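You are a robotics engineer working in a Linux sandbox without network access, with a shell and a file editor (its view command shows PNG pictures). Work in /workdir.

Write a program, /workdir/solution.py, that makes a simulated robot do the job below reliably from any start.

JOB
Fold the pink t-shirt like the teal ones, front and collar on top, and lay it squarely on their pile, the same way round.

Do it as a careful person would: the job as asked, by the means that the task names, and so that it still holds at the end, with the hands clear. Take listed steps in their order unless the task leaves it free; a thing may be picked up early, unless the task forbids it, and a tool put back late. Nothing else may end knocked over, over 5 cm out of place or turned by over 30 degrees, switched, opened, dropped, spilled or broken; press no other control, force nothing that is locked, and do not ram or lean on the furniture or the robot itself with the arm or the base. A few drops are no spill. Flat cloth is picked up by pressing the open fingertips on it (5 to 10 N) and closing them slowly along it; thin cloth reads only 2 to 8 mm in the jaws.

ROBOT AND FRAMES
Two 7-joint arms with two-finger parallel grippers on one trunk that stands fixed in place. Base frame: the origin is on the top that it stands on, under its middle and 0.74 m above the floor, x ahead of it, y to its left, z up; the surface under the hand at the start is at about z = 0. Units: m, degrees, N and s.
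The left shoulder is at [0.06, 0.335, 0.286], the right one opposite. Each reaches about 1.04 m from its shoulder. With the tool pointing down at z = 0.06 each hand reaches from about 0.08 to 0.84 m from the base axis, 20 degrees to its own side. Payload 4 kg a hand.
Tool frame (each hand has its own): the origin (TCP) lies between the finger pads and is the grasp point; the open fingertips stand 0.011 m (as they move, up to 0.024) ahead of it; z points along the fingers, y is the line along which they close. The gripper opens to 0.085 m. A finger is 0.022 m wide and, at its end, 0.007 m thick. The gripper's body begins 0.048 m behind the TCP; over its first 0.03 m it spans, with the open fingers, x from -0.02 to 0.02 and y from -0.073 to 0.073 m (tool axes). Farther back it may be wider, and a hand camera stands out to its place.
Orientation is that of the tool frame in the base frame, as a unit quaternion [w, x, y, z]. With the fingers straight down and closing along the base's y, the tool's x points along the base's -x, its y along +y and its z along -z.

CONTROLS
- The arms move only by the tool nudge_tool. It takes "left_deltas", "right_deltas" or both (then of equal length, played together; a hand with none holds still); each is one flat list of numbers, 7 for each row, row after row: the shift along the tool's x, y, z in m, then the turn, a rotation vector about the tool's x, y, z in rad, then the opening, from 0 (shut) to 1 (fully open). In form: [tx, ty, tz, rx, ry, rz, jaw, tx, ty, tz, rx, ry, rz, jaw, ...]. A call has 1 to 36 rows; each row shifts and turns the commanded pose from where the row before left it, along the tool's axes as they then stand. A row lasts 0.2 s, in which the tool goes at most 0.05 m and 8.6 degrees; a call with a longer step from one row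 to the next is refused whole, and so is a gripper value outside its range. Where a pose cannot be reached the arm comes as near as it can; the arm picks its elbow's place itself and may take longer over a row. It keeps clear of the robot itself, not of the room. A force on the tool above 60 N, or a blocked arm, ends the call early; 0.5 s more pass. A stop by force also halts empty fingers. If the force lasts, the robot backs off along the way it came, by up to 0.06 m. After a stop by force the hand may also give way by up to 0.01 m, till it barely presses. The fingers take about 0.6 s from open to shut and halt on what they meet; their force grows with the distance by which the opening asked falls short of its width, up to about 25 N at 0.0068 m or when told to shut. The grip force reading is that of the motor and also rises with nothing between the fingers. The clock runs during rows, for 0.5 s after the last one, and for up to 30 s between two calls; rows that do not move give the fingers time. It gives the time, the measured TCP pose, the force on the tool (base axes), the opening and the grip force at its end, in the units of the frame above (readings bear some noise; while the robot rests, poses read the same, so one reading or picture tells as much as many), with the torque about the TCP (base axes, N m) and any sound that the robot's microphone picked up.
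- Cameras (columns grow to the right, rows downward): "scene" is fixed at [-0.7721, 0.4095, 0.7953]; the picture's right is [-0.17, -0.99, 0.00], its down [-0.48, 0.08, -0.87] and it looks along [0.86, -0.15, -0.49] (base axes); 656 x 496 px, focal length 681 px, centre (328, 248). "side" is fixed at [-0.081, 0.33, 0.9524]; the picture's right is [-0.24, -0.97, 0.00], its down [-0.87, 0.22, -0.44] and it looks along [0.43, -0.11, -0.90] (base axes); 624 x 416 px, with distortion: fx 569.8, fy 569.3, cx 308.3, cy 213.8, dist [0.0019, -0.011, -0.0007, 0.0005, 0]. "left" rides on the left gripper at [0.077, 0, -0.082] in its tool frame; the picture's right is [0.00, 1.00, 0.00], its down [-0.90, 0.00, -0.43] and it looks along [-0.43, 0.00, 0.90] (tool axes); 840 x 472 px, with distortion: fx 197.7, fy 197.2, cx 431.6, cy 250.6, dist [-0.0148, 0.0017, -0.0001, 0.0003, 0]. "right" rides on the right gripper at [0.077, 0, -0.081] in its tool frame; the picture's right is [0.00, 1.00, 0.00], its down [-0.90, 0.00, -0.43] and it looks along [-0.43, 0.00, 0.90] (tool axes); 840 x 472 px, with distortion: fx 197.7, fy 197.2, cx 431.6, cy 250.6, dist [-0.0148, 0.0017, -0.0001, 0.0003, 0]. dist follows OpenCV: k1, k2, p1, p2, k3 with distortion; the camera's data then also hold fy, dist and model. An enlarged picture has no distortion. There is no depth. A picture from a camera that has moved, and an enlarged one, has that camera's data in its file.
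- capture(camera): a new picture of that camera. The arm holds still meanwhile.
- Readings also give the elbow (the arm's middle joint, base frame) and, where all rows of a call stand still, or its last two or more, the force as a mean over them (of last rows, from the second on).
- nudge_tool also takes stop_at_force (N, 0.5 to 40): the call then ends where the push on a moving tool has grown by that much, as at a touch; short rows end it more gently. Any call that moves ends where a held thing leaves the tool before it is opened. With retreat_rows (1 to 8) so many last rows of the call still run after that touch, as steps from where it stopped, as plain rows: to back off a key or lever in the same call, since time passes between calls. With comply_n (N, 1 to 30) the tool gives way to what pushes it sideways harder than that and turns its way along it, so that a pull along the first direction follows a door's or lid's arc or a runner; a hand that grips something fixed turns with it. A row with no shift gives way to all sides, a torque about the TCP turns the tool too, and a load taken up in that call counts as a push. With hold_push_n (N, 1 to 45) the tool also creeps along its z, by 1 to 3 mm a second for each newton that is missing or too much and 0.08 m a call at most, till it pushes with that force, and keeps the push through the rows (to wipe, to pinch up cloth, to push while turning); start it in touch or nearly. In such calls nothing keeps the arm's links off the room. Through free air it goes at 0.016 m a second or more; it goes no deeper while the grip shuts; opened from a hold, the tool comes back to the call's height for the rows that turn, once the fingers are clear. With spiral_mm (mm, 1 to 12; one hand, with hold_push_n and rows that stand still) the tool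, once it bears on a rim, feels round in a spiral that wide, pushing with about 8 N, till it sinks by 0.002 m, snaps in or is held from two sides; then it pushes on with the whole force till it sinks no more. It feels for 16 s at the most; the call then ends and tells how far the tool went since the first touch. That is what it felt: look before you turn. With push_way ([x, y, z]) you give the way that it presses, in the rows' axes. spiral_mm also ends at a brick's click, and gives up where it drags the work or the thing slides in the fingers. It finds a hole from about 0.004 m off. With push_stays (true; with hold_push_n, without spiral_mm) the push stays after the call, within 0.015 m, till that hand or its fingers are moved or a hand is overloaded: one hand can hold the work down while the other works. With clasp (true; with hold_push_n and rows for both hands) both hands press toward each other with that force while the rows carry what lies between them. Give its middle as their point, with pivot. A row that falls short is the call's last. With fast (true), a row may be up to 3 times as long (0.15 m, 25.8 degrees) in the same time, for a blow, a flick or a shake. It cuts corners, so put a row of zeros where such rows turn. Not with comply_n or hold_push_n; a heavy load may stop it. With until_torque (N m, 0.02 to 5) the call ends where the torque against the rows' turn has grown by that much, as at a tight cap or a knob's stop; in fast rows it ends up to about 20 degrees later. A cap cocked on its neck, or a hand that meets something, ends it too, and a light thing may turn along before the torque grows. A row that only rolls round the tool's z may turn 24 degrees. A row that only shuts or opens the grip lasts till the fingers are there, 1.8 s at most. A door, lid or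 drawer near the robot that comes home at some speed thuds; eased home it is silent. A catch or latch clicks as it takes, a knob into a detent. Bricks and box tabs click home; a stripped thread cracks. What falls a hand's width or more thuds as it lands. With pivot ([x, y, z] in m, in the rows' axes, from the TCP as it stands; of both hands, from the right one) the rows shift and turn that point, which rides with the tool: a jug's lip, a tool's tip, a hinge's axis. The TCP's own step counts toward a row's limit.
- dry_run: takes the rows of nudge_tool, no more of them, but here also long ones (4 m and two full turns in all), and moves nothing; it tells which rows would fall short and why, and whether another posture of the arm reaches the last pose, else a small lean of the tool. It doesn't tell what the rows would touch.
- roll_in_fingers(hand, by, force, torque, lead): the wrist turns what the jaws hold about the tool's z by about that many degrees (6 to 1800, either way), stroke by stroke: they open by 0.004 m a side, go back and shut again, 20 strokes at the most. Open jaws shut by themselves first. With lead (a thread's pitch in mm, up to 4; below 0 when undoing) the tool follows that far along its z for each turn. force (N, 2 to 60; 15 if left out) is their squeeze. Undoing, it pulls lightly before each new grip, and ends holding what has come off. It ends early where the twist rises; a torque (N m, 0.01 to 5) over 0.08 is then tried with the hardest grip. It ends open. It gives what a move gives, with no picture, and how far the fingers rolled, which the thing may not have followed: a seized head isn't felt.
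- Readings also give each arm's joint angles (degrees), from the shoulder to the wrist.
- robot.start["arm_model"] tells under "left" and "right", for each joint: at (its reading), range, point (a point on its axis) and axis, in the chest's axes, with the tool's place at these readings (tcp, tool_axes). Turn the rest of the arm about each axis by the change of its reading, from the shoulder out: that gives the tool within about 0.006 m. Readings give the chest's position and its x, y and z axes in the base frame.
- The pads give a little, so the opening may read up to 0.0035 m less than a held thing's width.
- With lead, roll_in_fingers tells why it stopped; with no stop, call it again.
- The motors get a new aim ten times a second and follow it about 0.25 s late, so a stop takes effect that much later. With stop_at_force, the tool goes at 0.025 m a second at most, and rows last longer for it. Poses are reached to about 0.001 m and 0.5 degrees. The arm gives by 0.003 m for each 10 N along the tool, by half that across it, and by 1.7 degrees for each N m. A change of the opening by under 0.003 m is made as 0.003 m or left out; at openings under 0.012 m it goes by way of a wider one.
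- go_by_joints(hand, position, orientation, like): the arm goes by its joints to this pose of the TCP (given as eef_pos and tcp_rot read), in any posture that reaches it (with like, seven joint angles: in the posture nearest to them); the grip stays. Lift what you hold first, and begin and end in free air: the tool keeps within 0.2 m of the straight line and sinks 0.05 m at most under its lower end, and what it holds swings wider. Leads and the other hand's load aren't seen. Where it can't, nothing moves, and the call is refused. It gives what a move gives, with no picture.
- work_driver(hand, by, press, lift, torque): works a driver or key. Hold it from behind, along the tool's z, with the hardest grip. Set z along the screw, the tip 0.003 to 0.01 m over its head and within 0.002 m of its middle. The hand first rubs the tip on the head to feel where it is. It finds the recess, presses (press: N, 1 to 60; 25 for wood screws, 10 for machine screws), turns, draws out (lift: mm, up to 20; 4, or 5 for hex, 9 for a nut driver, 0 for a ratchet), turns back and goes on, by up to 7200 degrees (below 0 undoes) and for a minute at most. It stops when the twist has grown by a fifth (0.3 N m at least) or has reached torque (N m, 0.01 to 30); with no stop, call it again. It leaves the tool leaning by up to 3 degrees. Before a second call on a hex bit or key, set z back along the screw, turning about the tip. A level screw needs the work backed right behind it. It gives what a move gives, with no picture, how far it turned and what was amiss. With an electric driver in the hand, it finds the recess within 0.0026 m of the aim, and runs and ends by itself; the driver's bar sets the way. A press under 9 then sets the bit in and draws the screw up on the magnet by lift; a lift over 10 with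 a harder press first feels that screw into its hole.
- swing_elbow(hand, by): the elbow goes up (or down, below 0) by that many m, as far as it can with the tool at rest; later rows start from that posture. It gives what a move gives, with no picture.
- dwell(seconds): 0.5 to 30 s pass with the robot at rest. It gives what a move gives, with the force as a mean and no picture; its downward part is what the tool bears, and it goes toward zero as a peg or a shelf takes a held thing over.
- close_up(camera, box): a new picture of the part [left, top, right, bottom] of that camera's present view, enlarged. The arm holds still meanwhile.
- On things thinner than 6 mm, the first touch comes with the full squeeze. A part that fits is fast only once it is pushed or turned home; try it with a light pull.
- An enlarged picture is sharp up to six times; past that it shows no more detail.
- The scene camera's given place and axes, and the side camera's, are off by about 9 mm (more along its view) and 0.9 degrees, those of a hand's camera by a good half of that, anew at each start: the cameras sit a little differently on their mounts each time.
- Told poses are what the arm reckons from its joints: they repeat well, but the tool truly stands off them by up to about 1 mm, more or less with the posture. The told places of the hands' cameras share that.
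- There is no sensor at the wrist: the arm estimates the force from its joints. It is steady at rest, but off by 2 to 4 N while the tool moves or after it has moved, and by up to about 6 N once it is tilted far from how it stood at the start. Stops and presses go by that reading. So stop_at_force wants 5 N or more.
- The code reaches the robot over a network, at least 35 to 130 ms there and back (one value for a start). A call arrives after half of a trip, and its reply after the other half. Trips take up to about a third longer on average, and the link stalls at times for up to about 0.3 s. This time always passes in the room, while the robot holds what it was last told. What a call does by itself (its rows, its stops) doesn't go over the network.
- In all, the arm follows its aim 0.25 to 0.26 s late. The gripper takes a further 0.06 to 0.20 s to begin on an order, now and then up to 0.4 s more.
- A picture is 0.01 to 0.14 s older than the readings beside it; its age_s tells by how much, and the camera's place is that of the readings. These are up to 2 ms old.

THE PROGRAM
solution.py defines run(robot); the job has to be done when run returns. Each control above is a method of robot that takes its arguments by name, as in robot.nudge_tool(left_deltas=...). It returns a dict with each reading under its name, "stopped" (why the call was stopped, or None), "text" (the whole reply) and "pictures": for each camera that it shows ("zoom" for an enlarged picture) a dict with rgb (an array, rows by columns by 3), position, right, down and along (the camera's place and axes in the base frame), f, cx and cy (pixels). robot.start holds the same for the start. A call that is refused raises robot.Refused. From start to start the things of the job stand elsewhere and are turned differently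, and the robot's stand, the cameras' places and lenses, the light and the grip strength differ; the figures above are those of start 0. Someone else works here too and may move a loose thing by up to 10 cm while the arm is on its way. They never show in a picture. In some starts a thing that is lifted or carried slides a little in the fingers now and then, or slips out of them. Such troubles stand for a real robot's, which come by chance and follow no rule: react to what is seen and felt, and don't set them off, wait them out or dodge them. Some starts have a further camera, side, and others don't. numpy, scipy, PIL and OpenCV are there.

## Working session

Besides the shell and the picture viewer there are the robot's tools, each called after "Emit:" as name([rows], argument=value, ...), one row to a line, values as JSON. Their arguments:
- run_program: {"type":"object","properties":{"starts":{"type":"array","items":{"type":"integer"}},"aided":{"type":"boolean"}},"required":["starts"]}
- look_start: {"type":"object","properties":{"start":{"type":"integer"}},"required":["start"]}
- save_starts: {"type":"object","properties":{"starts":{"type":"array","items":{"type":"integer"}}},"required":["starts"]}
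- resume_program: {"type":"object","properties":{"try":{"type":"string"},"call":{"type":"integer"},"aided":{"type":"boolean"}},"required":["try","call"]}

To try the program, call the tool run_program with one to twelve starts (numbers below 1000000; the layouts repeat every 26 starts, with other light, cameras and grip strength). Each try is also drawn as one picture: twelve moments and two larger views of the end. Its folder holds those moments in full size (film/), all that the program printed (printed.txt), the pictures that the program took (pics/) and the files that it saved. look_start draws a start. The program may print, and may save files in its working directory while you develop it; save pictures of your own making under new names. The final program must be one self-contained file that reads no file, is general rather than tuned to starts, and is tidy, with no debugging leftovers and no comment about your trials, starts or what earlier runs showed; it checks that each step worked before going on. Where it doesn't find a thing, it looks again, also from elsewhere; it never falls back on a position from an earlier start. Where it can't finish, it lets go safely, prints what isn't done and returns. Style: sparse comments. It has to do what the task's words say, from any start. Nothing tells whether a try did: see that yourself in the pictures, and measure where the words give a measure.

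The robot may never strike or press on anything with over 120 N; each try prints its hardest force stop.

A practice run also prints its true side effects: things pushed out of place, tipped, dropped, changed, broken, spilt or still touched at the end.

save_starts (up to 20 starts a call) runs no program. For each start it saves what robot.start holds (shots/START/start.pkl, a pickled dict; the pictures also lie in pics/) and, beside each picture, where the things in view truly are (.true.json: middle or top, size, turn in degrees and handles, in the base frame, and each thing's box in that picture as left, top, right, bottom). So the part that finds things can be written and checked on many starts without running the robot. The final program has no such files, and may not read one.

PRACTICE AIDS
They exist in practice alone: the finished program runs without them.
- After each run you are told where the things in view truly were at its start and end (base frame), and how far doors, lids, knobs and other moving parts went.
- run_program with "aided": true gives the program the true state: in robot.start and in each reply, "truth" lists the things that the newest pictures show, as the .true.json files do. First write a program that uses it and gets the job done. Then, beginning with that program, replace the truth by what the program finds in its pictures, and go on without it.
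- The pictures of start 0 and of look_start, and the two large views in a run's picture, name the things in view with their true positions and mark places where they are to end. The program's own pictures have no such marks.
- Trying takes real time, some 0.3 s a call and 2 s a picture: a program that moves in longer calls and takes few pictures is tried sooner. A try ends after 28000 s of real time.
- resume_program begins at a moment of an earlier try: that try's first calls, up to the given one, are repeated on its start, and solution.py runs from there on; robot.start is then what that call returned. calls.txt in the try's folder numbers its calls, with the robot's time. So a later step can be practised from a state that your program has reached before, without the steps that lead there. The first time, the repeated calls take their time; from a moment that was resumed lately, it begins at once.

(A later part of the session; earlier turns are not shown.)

View /workdir/tmp/m.jpg

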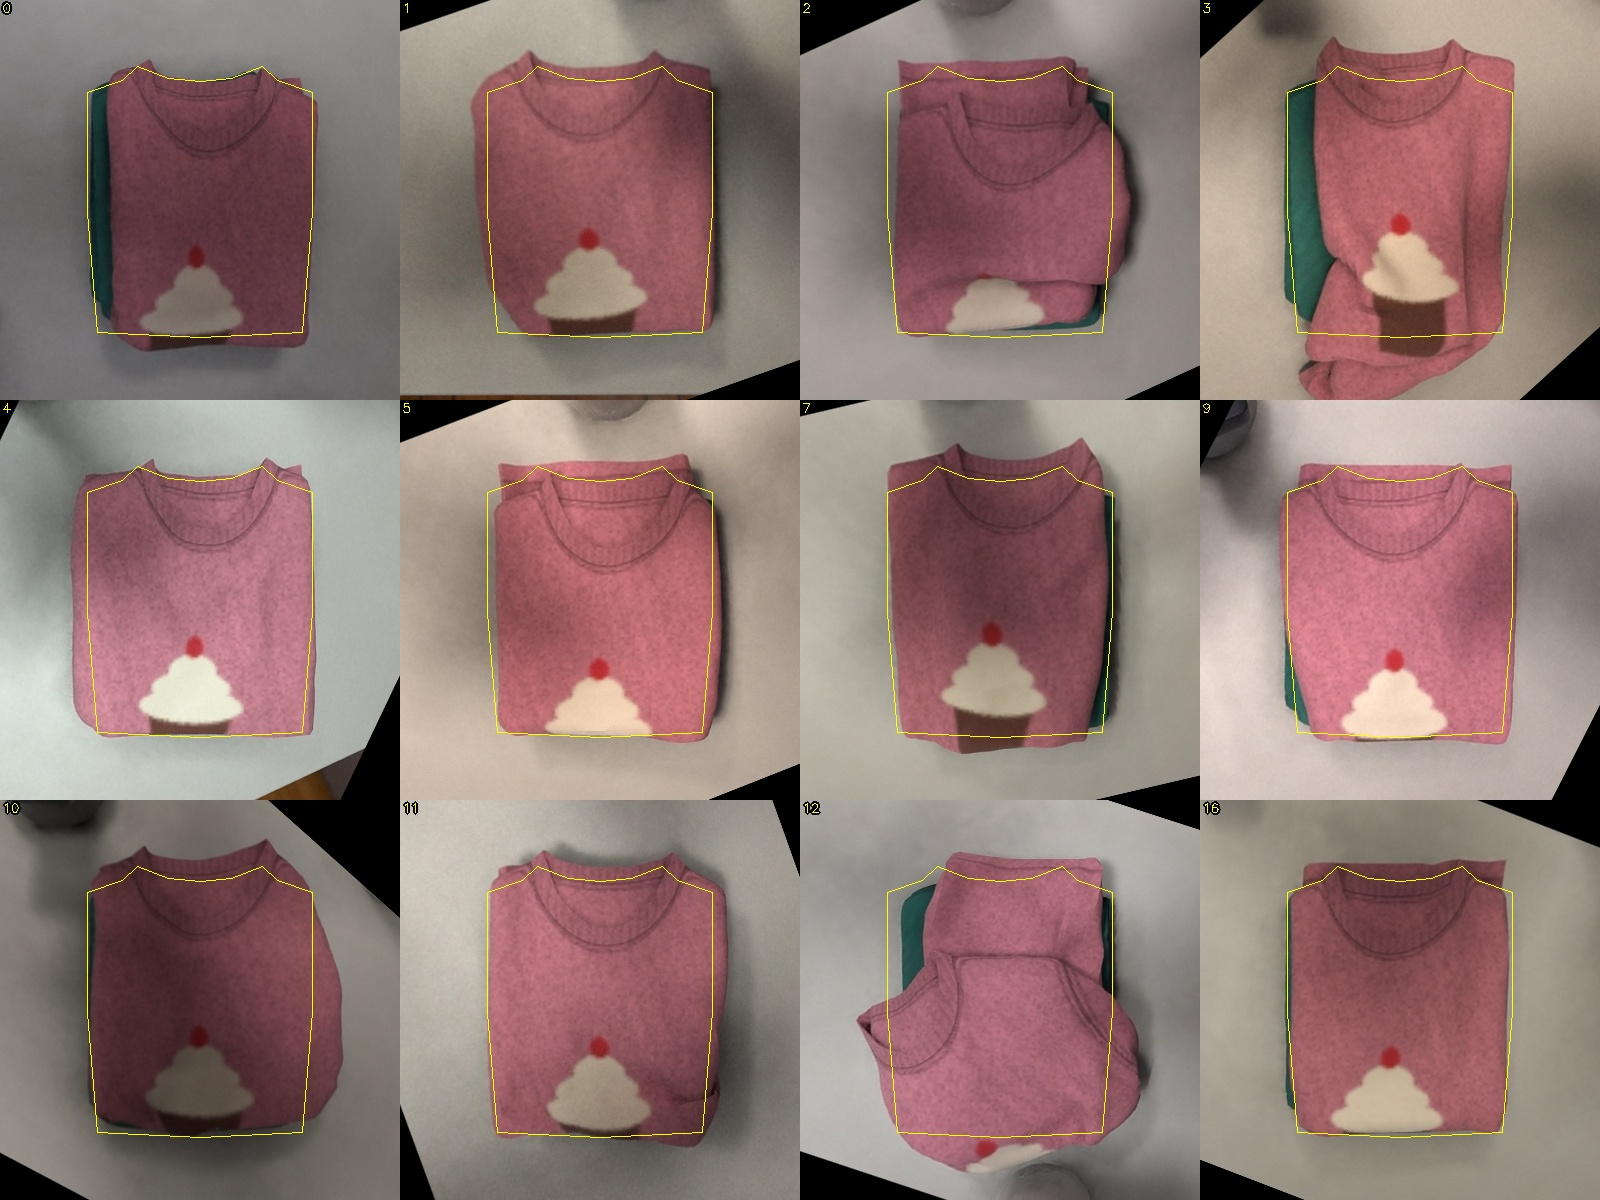

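```bash
cd /workdir; wc -l src/*.py x_exp.py; cat src/a_core.py
```

```text
  391 src/a_core.py
  116 src/b_moves.py
  409 src/c_sight.py
  338 src/d_job.py
   54 x_exp.py
 1308 total
"""Fold the pink t-shirt like the teal ones and lay it on their pile."""
import itertools

import cv2
import numpy as np
from scipy import ndimage, optimize
from scipy.spatial.transform import Rotation

HANDS = ('left', 'right')
UP = np.array([0.0, 0.0, 1.0])
JAW = 0.085
PAD = 0.022  # from the TCP to the ends of the shut fingers


def rot(axis, angle):
    angle = np.asarray(angle, float)
    i, j = (axis + 1) % 3, (axis + 2) % 3
    m = np.zeros(angle.shape + (3, 3))
    m[..., axis, axis] = 1
    m[..., i, i] = m[..., j, j] = np.cos(angle)
    m[..., j, i] = np.sin(angle)
    m[..., i, j] = -np.sin(angle)
    return m


def facing(yaw, tilt=0.0, side=0.0):
    """Fingers down, camera toward yaw; tilt swings the fingers toward the camera, side across it."""
    return rot(2, yaw) @ rot(1, -np.asarray(tilt)) @ rot(0, np.pi + np.asarray(side))


def rotvec(m):
    return Rotation.from_matrix(m).as_rotvec()


def turned(v):
    return Rotation.from_rotvec(v).as_matrix()


def wrap(a):
    return (a + np.pi) % (2 * np.pi) - np.pi


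def unit(v):
    return v / (np.linalg.norm(v, axis=-1, keepdims=True) + 1e-12)


def heading(v):
    return np.arctan2(v[..., 1], v[..., 0])


def along(a):
    return np.stack([np.cos(a), np.sin(a)], -1)


def perp(v):
    return np.stack([-v[..., 1], v[..., 0]], -1)


def dist(a, b):
    return np.linalg.norm(np.subtract(a, b), axis=-1)


def at(xy, z):
    return np.array([xy[0], xy[1], z], float)


def over(x, limit):
    return np.maximum(x - limit, 0)


# ---------------------------------------------------------------- arms

TOOL_BALLS = np.array([[0, 0, -0.22, 0.048], [0, 0, -0.14, 0.046], [0.05, 0.024, -0.163, 0.03], [0.05, -0.024, -0.163, 0.03],
                       [0, 0.024, -0.072, 0.039], [0, -0.024, -0.072, 0.039], [0.077, 0, -0.092, 0.024], [0, 0, -0.012, 0.026]])
RADII = np.r_[[0.066] * 3, [0.06] * 3, TOOL_BALLS[:, 3]]
POST = np.array([[0.01, 0, 0.05, 0.065]] + [[-0.06, 0, z, 0.03] for z in np.arange(0.1, 1.0, 0.05)])


class Arm:
    """The arm with its elbow up: angles are swing, shoulder, elbow, forearm roll, wrist, hand roll."""

    def __init__(self, model, chest):
        pts = np.array(model['point']) + chest
        self.shoulder = at(pts[0], pts[1, 2])
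        self.upper, self.fore = dist(pts[3], pts[1]), dist(pts[5], pts[3])
        self.hand = dist(np.array(model['tcp']) + chest, pts[5])
        self.sign = np.sign(model['axis'][0][2])
        self.limit = np.radians(model['range'])[[0, 1, 3, 4, 5, 6], 1]
        self.column = np.array([[*self.shoulder[:2], z, 0.052] for z in np.arange(0.03, 0.3, 0.05)])

    def solve(self, p, r):
        w = p - self.hand * r[..., 2] - self.shoulder
        reach = np.linalg.norm(w, axis=-1)
        bend = np.arccos(np.clip((reach ** 2 - self.upper ** 2 - self.fore ** 2) / (2 * self.upper * self.fore), -1, 1))
        lean = (np.arctan2(np.hypot(w[..., 0], w[..., 1]), w[..., 2])
                - np.arctan2(self.fore * np.sin(bend), self.upper + self.fore * np.cos(bend)))
        swing = heading(w)
        m = rot(1, -lean - bend) @ rot(2, -swing) @ r * [-1, -1, 1]
        roll = wrap(2 * np.arctan2(m[..., 1, 2], m[..., 0, 2])) / 2
        m = rot(2, -roll) @ m
        wrist = np.arctan2(m[..., 0, 2], m[..., 2, 2])
        return np.stack([swing, lean, bend, roll, wrist, np.arctan2(m[..., 1, 0], m[..., 1, 1])], -1)

    def links(self, q):
        upper = rot(2, q[..., 0]) @ rot(1, q[..., 1])
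        fore = upper @ rot(1, q[..., 2])
        r = fore @ rot(2, q[..., 3]) @ rot(1, q[..., 4]) @ rot(2, q[..., 5]) * [-1, -1, 1]
        elbow = self.shoulder + self.upper * upper[..., 2]
        wrist = elbow + self.fore * fore[..., 2]
        return wrist + self.hand * r[..., 2], r, elbow, wrist

    def balls(self, q, elbow=None):
        p, r, usual, wrist = self.links(q)
        elbow = usual if elbow is None else elbow
        arm = [a + (b - a) * k / 3 for a, b in ((self.shoulder, elbow), (elbow, wrist)) for k in (1, 2, 3)]
        return np.concatenate([np.stack(arm, -2), p[..., None, :] + TOOL_BALLS[:, :3] @ np.swapaxes(r, -1, -2)], -2)

    def strain(self, q):
        """Above 1 near the joints' ends and the singular postures."""
        d = np.degrees(np.abs(q))
        room = np.degrees(self.limit) - d
        return ((over(14, room[..., [0, 5]]) / 5) ** 2).sum(-1) + (over(7, room[..., 2]) / 2.5) ** 2 \
            + (over(10, room[..., 4]) / 4) ** 2 + (over(32, d[..., 2]) / 8) ** 2 + (over(d[..., 3], 35) / 25) ** 2 \
            + (over(d[..., 5], 110) / 120) ** 2

    def drift(self, path, q):
        """The angles and elbow places that the least joint motion gives along a path of poses."""
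        q, angles, elbows = np.insert(q, 2, 0), [], []
        for goal, turn in path:
            for _ in range(2):
                r, p, axes, points = np.eye(3), self.shoulder, [], []
                for axis, angle, length in zip((2, 1, 2, 1, 2, 1, 2), q, (0, 0, self.upper, 0, self.fore, 0, self.hand)):
                    axes.append(r[:, axis])
                    points.append(p)
                    r = r @ rot(axis, angle)
                    p = p + length * r[:, 2]
                jacobian = np.c_[np.cross(axes, p - points), axes].T
                error = np.r_[goal - p, np.cross((r * [-1, -1, 1]).T, turn.T).sum(0) / 2]
                q = q + jacobian.T @ np.linalg.solve(jacobian @ jacobian.T + 1e-4 * np.eye(6), error)
            angles.append(np.delete(q, 2))
            elbows.append(points[3])
        return np.array(angles), np.array(elbows)

    def joints(self, q):
        s = self.sign
        return np.degrees([s * q[0], q[1], 0, q[2], -s * q[3], q[4], -s * q[5]])


def gap(a, ra, b, rb):
    d = (a * a).sum(-1)[..., :, None] + (b * b).sum(-1)[..., None, :] - 2 * a @ np.swapaxes(b, -1, -2)
    return (np.sqrt(np.maximum(d, 0)) - ra[:, None] - rb).min((-1, -2))


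def crowding(clearance):
    return (over(0.03, clearance) / 0.014) ** 2


def lines(start, poses, pace=None, swing=0.145):
    """Straight lines through the poses, the hands in step."""
    rows, last = {h: [] for h in poses}, dict(start)
    for goals in zip(*poses.values()):
        goals = dict(zip(poses, goals))
        turn = {h: rotvec(last[h][1].T @ g['r']) for h, g in goals.items()}
        n = int(np.ceil(max(max(dist(g['p'], last[h][0]) / (pace or g['speed']), np.linalg.norm(turn[h]) / swing, 0.5)
                            for h, g in goals.items())))
        for h, g in goals.items():
            p, r = last[h]
            rows[h] += [(p + (g['p'] - p) * i / n, r @ turned(turn[h] * i / n)) for i in range(1, n + 1)]
            last[h] = g['p'], g['r']
    return rows


class Way:
    """A place for the fingertips. The jaws close along `jaws` (any way if None), give or take `slack` degrees;
    `level` keeps both tips at one height."""

    def __init__(self, p, jaws=None, slack=0, level=False, speed=0.04):
        self.p, self.jaws, self.slack, self.level, self.speed = np.array(p, float), jaws, slack, level, speed


class Planner:
    def __init__(self, start):
        self.arm = {h: Arm(start['arm_model'][h], np.array(start['chest position'])) for h in HANDS}
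        self.fixed = np.vstack([POST] + [a.column for a in self.arm.values()])
        self.walls = []

    def hindrance(self, hand, q, angles=None, elbow=None):
        arm = self.arm[hand]
        b = arm.balls(q, elbow)
        cost = arm.strain(q) if angles is None else arm.strain(angles * [1, 1, 1, 0.3, 1, 1])
        cost = cost + crowding(gap(b[..., 3:, :], RADII[3:], self.fixed[:, :3], self.fixed[:, 3]) + 0.005)
        cost = cost + crowding((b[..., :-1, 2] - RADII[:-1]).min(-1) + 0.005)
        for normal, offset in self.walls:
            cost = cost + crowding((offset - b[..., :2] @ normal - RADII).min(-1) - 0.01)
        return cost, b

    def choices(self, hand, way, most=70):
        if way.jaws is None:
            yaws, twist = np.radians(np.arange(0, 360, 30)), np.zeros(12)
        else:
            offs = np.radians(np.arange(-(way.slack // 15), way.slack // 15 + 1) * 15)
            twist = np.r_[offs, offs + np.pi]
            yaws = way.jaws + np.pi / 2 + twist
        tilts = np.radians([0, -10, 10, -20, 20, -30, 30, -40, 40, -50, 50][:9 if way.level else 11])
        sides = np.radians([0] if way.level else [0, -15, 15, -30, 30, -45, 45])
        k, tilt, side = (g.ravel() for g in np.meshgrid(np.arange(len(yaws)), tilts, sides))
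        r = facing(yaws[k], tilt, side)
        p = way.p - PAD * r[..., 2] + np.outer(0.011 * np.abs(np.sin(tilt)) * way.level, UP)
        q = self.arm[hand].solve(p, r)
        cost, balls = self.hindrance(hand, q)
        hard = cost.copy()
        cost = cost + (tilt / 0.6) ** 2 * (1.0 if way.level else 0.25) + (side / 0.6) ** 2 * 0.4
        cost = cost + (over(0.22, dist(balls[:, 5, :2], self.arm[hand].shoulder[:2])) / 0.06) ** 2
        cost = cost + 0.3 * (wrap(2 * twist[k]) / 2) ** 2 / np.radians(max(way.slack, 15)) ** 2
        rank = np.zeros(len(k))
        for i in range(len(yaws)):
            rank[k == i] = cost[k == i].argsort().argsort()
        keep = np.lexsort((cost, rank + 100 * (hard > 12)))[:most]
        return dict(p=p[keep], r=r[keep], q=q[keep], cost=cost[keep], hard=hard[keep], balls=balls[keep], twist=twist[k][keep],
                    bound=way.jaws is not None)

    def plan(self, tracks, now=None):
        """Best tool orientations along both hands' tracks: total cost, worst hindrance, poses by hand."""
        count = len(tracks['left'])
        steps = [[self.choices(h, tracks[h][k]) for h in HANDS] for k in range(count)]
        total, back, pairs = None, [], []
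        for k, (a, b) in enumerate(steps):
            pair = crowding(gap(a['balls'][:, None], RADII, b['balls'][None], RADII))
            pairs.append(pair)
            here = pair + a['cost'][:, None] + b['cost']
            if k == 0:
                if now:
                    first = [self.change(now[h], c) for h, c in zip(HANDS, steps[0])]
                    here = here + first[0].T + first[1]
                total = here
                continue
            ta, tb = (self.change(u, v) for u, v in zip(steps[k - 1], steps[k]))
            part = total[:, None, :] + ta[:, :, None]
            ia, part = part.argmin(0), part.min(0)
            part = part[:, :, None] + tb[None]
            back.append((ia, part.argmin(1)))
            total = part.min(1) + here
        i, j = np.unravel_index(total.argmin(), total.shape)
        picks = [(i, j)]
        for ia, ib in back[::-1]:
            j = ib[i, j]
            i = ia[i, j]
            picks.insert(0, (i, j))
        worst = max(pair[i, j] + max(a['hard'][i], b['hard'][j]) for pair, (a, b), (i, j) in zip(pairs, steps, picks))
        poses = {h: [dict({key: s[n][key][ij[n]] for key in ('p', 'r', 'q', 'twist')}, speed=w.speed, bound=s[n]['bound'])
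                     for s, ij, w in zip(steps, picks, tracks[h])] for n, h in enumerate(HANDS)}
        return total.min(), worst, poses

    def rehearse(self, poses):
        """The worst hindrance on the lines between the poses, with the elbows where they would drift."""
        rows = lines({h: (poses[h][0]['p'], poses[h][0]['r']) for h in HANDS}, poses, pace=0.06, swing=0.25)
        cost, balls = 0, []
        for h in HANDS:
            q = self.arm[h].solve(*(np.array(x) for x in zip(*rows[h])))
            c, b = self.hindrance(h, q, *self.arm[h].drift(rows[h], poses[h][0]['q']))
            cost = cost + c
            balls.append(b)
        return (cost + crowding(gap(balls[0], RADII, balls[1], RADII))).max()

    def choose(self, options, rehearsals=4):
        """The best of several (cost, steps, label): its cost, worst hindrance, poses and label."""
        plans = []
        for extra, steps, label in options:
            cost, worst, poses = self.plan({h: [s[h] for s in steps] for h in HANDS})
            plans.append([cost + extra, worst, poses, label])
        plans.sort(key=lambda plan: plan[0])
        for k, plan in enumerate(plans[:rehearsals]):
            if k and plan[0] > min(p[0] for p in plans[:k]):
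                break
            worst = self.rehearse(plan[2])
            plan[:2] = plan[0] + over(worst, plan[1]), max(worst, plan[1])
        return min(plans[:max(rehearsals, 1)], key=lambda plan: plan[0])

    @staticmethod
    def change(u, v):
        dq = np.atleast_2d(u['q'])[:, None] - v['q']
        dq[..., 5] += dq[..., 3] * np.cos(v['q'][:, 4])
        cost = (dq ** 2) @ [0.5, 0.5, 0.5, 0.5, 1.0, 0.4] + 100.0 * (np.abs(dq[..., 5]) > 2.6) + 100.0 * (np.abs(dq[..., 3]) > 1.7)
        ru = u['r'].reshape(-1, 3, 3)
        cost = cost + 2.0 * ((ru[:, None, :, 2] - v['r'][:, :, 2]) ** 2).sum(-1)
        if u['bound'] and v['bound']:
            cost = cost + 5.0 * wrap(np.atleast_1d(u['twist'])[:, None] - v['twist']) ** 2
        return cost


class Robot:
    def __init__(self, robot):
        self.link, self.state = robot, robot.start
        self.planner = Planner(robot.start)
        self.arm = self.planner.arm
        self.jaw = {h: min(1.0, robot.start[h + '_opening'] / JAW) for h in HANDS}

    def pose(self, hand):
        w, x, y, z = self.state[hand + '_tcp_rot']
        return np.array(self.state[hand + '_eef_pos']), Rotation.from_quat([x, y, z, w]).as_matrix()

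    def tip(self, hand):
        p, r = self.pose(hand)
        return p + PAD * r[:, 2]

    def posture(self, hand):
        return self.arm[hand].solve(*self.pose(hand))

    def holds(self, hand):
        return self.jaw[hand] == 0 and self.state[hand + '_opening'] > 0.0009

    def play(self, rows, **options):
        """rows: for each hand a list of (position, rotation, opening). Returns why it stopped, if it did."""
        for first in range(0, len(next(iter(rows.values()))), 36):
            args = {}
            for hand, path in rows.items():
                p, r = self.pose(hand)
                flat = []
                for p1, r1, jaw in path[first:first + 36]:
                    longest = 0.14 if options.get('fast') else 0.0495
                    shift, turn = r.T @ (p1 - p), rotvec(r.T @ r1)
                    shift *= min(1, longest / (np.linalg.norm(shift) + 1e-12))
                    turn *= min(1, 3 * longest / (np.linalg.norm(turn) + 1e-12))
                    flat += [*shift, *turn, min(max(jaw, 0), 1)]
                    p, r = p + r @ shift, r @ turned(turn)
                args[hand + '_deltas'] = [float(v) for v in flat]
                self.jaw[hand] = flat[-1]
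            self.state = self.link.nudge_tool(**args, **options)
            if self.state['stopped']:
                return self.state['stopped']
        return None

    def rows(self, poses, jaw=None):
        rows = lines({h: self.pose(h) for h in poses}, poses)
        return {h: [(p, r, (jaw or {}).get(h, self.jaw[h])) for p, r in rows[h]] for h in rows}

    def follow(self, poses, jaw=None, **options):
        return self.play(self.rows(poses, jaw), **options)

    def shift(self, moves, speed=0.04, jaw=None, **options):
        return self.follow({h: [dict(p=self.pose(h)[0] + d, r=self.pose(h)[1], speed=speed)] for h, d in moves.items()}, jaw, **options)

    def straighten(self, hand, q=None):
        """Brings the elbow back over the line from shoulder to hand, and the arm to the angles q if given."""
        arm = self.arm[hand]
        p, r = self.pose(hand) if q is None else arm.links(q)[:2]
        like = arm.joints(self.posture(hand) if q is None else q)
        if np.abs(like - self.state[hand + '_joint angles']).max() < 12:
            return True
        x, y, z, w = Rotation.from_matrix(r).as_quat()
        try:
            self.state = self.link.go_by_joints(hand=hand, position=p.tolist(), orientation=[float(v) for v in (w, x, y, z)],
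                                                like=like.tolist())
        except self.link.Refused:
            return False
        return not self.state['stopped']

    def travel(self, goal, jaw=None):
        """Empty hands through free air to the arm angles in goal."""
        for _ in range(3):
            start = {h: self.posture(h) for h in HANDS}
            end = {h: goal.get(h, start[h]) for h in HANDS}
            s = np.linspace(0, 1, 241)
            timings = [(s, s), (s ** 0.5, s ** 2), (s ** 2, s ** 0.5), (np.minimum(2 * s, 1), over(2 * s, 1)),
                       (over(2 * s, 1), np.minimum(2 * s, 1))]
            best = None
            for n, (timing, rise) in enumerate(itertools.product(timings, ((0, 0), (1, 1), (1, 0), (0, 1)))):
                q, balls, cost = {}, [], 0
                for h, t, up in zip(HANDS, timing, rise):
                    q[h] = start[h] + np.outer(t, end[h] - start[h])
                    q[h] = q[h] + np.outer(np.sin(np.pi * t) * up * (h in goal), [0, -0.25, 0, 0, 0.25, 0])
                    c, b = self.planner.hindrance(h, q[h][::8])
                    floor = min(b[0, -1, 2], b[-1, -1, 2], 0.13) - 0.005
                    cost = cost + c + (over(floor, b[:, -1, 2]) / 0.01) ** 2
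                    balls.append(b)
                cost = (cost + crowding(gap(balls[0], RADII, balls[1], RADII))).max() + 0.02 * n
                if best is None or cost < best[0]:
                    best = cost, q
            path = {h: self.arm[h].links(best[1][h])[:2] for h in HANDS}
            effort = np.max([np.maximum(dist(p[1:], p[:-1]) / 0.044, np.linalg.norm(
                rotvec(np.swapaxes(r[:-1], 1, 2) @ r[1:]), axis=1) / 0.13) for p, r in path.values()], 0)
            effort = np.r_[0, np.cumsum(effort)]
            marks = np.searchsorted(effort, np.linspace(0, effort[-1], int(effort[-1]) + 2)[1:]).clip(0, 240)
            marks[-1] = 240
            self.play({h: [(path[h][0][i], path[h][1][i], (jaw or {}).get(h, self.jaw[h])) for i in marks] for h in HANDS})
            for h in HANDS:
                self.straighten(h)
            if all(dist(self.pose(h)[0], path[h][0][-1]) < 0.006
                   and np.linalg.norm(rotvec(self.pose(h)[1].T @ path[h][1][-1])) < 0.05 for h in HANDS):
                return True
        return False
```

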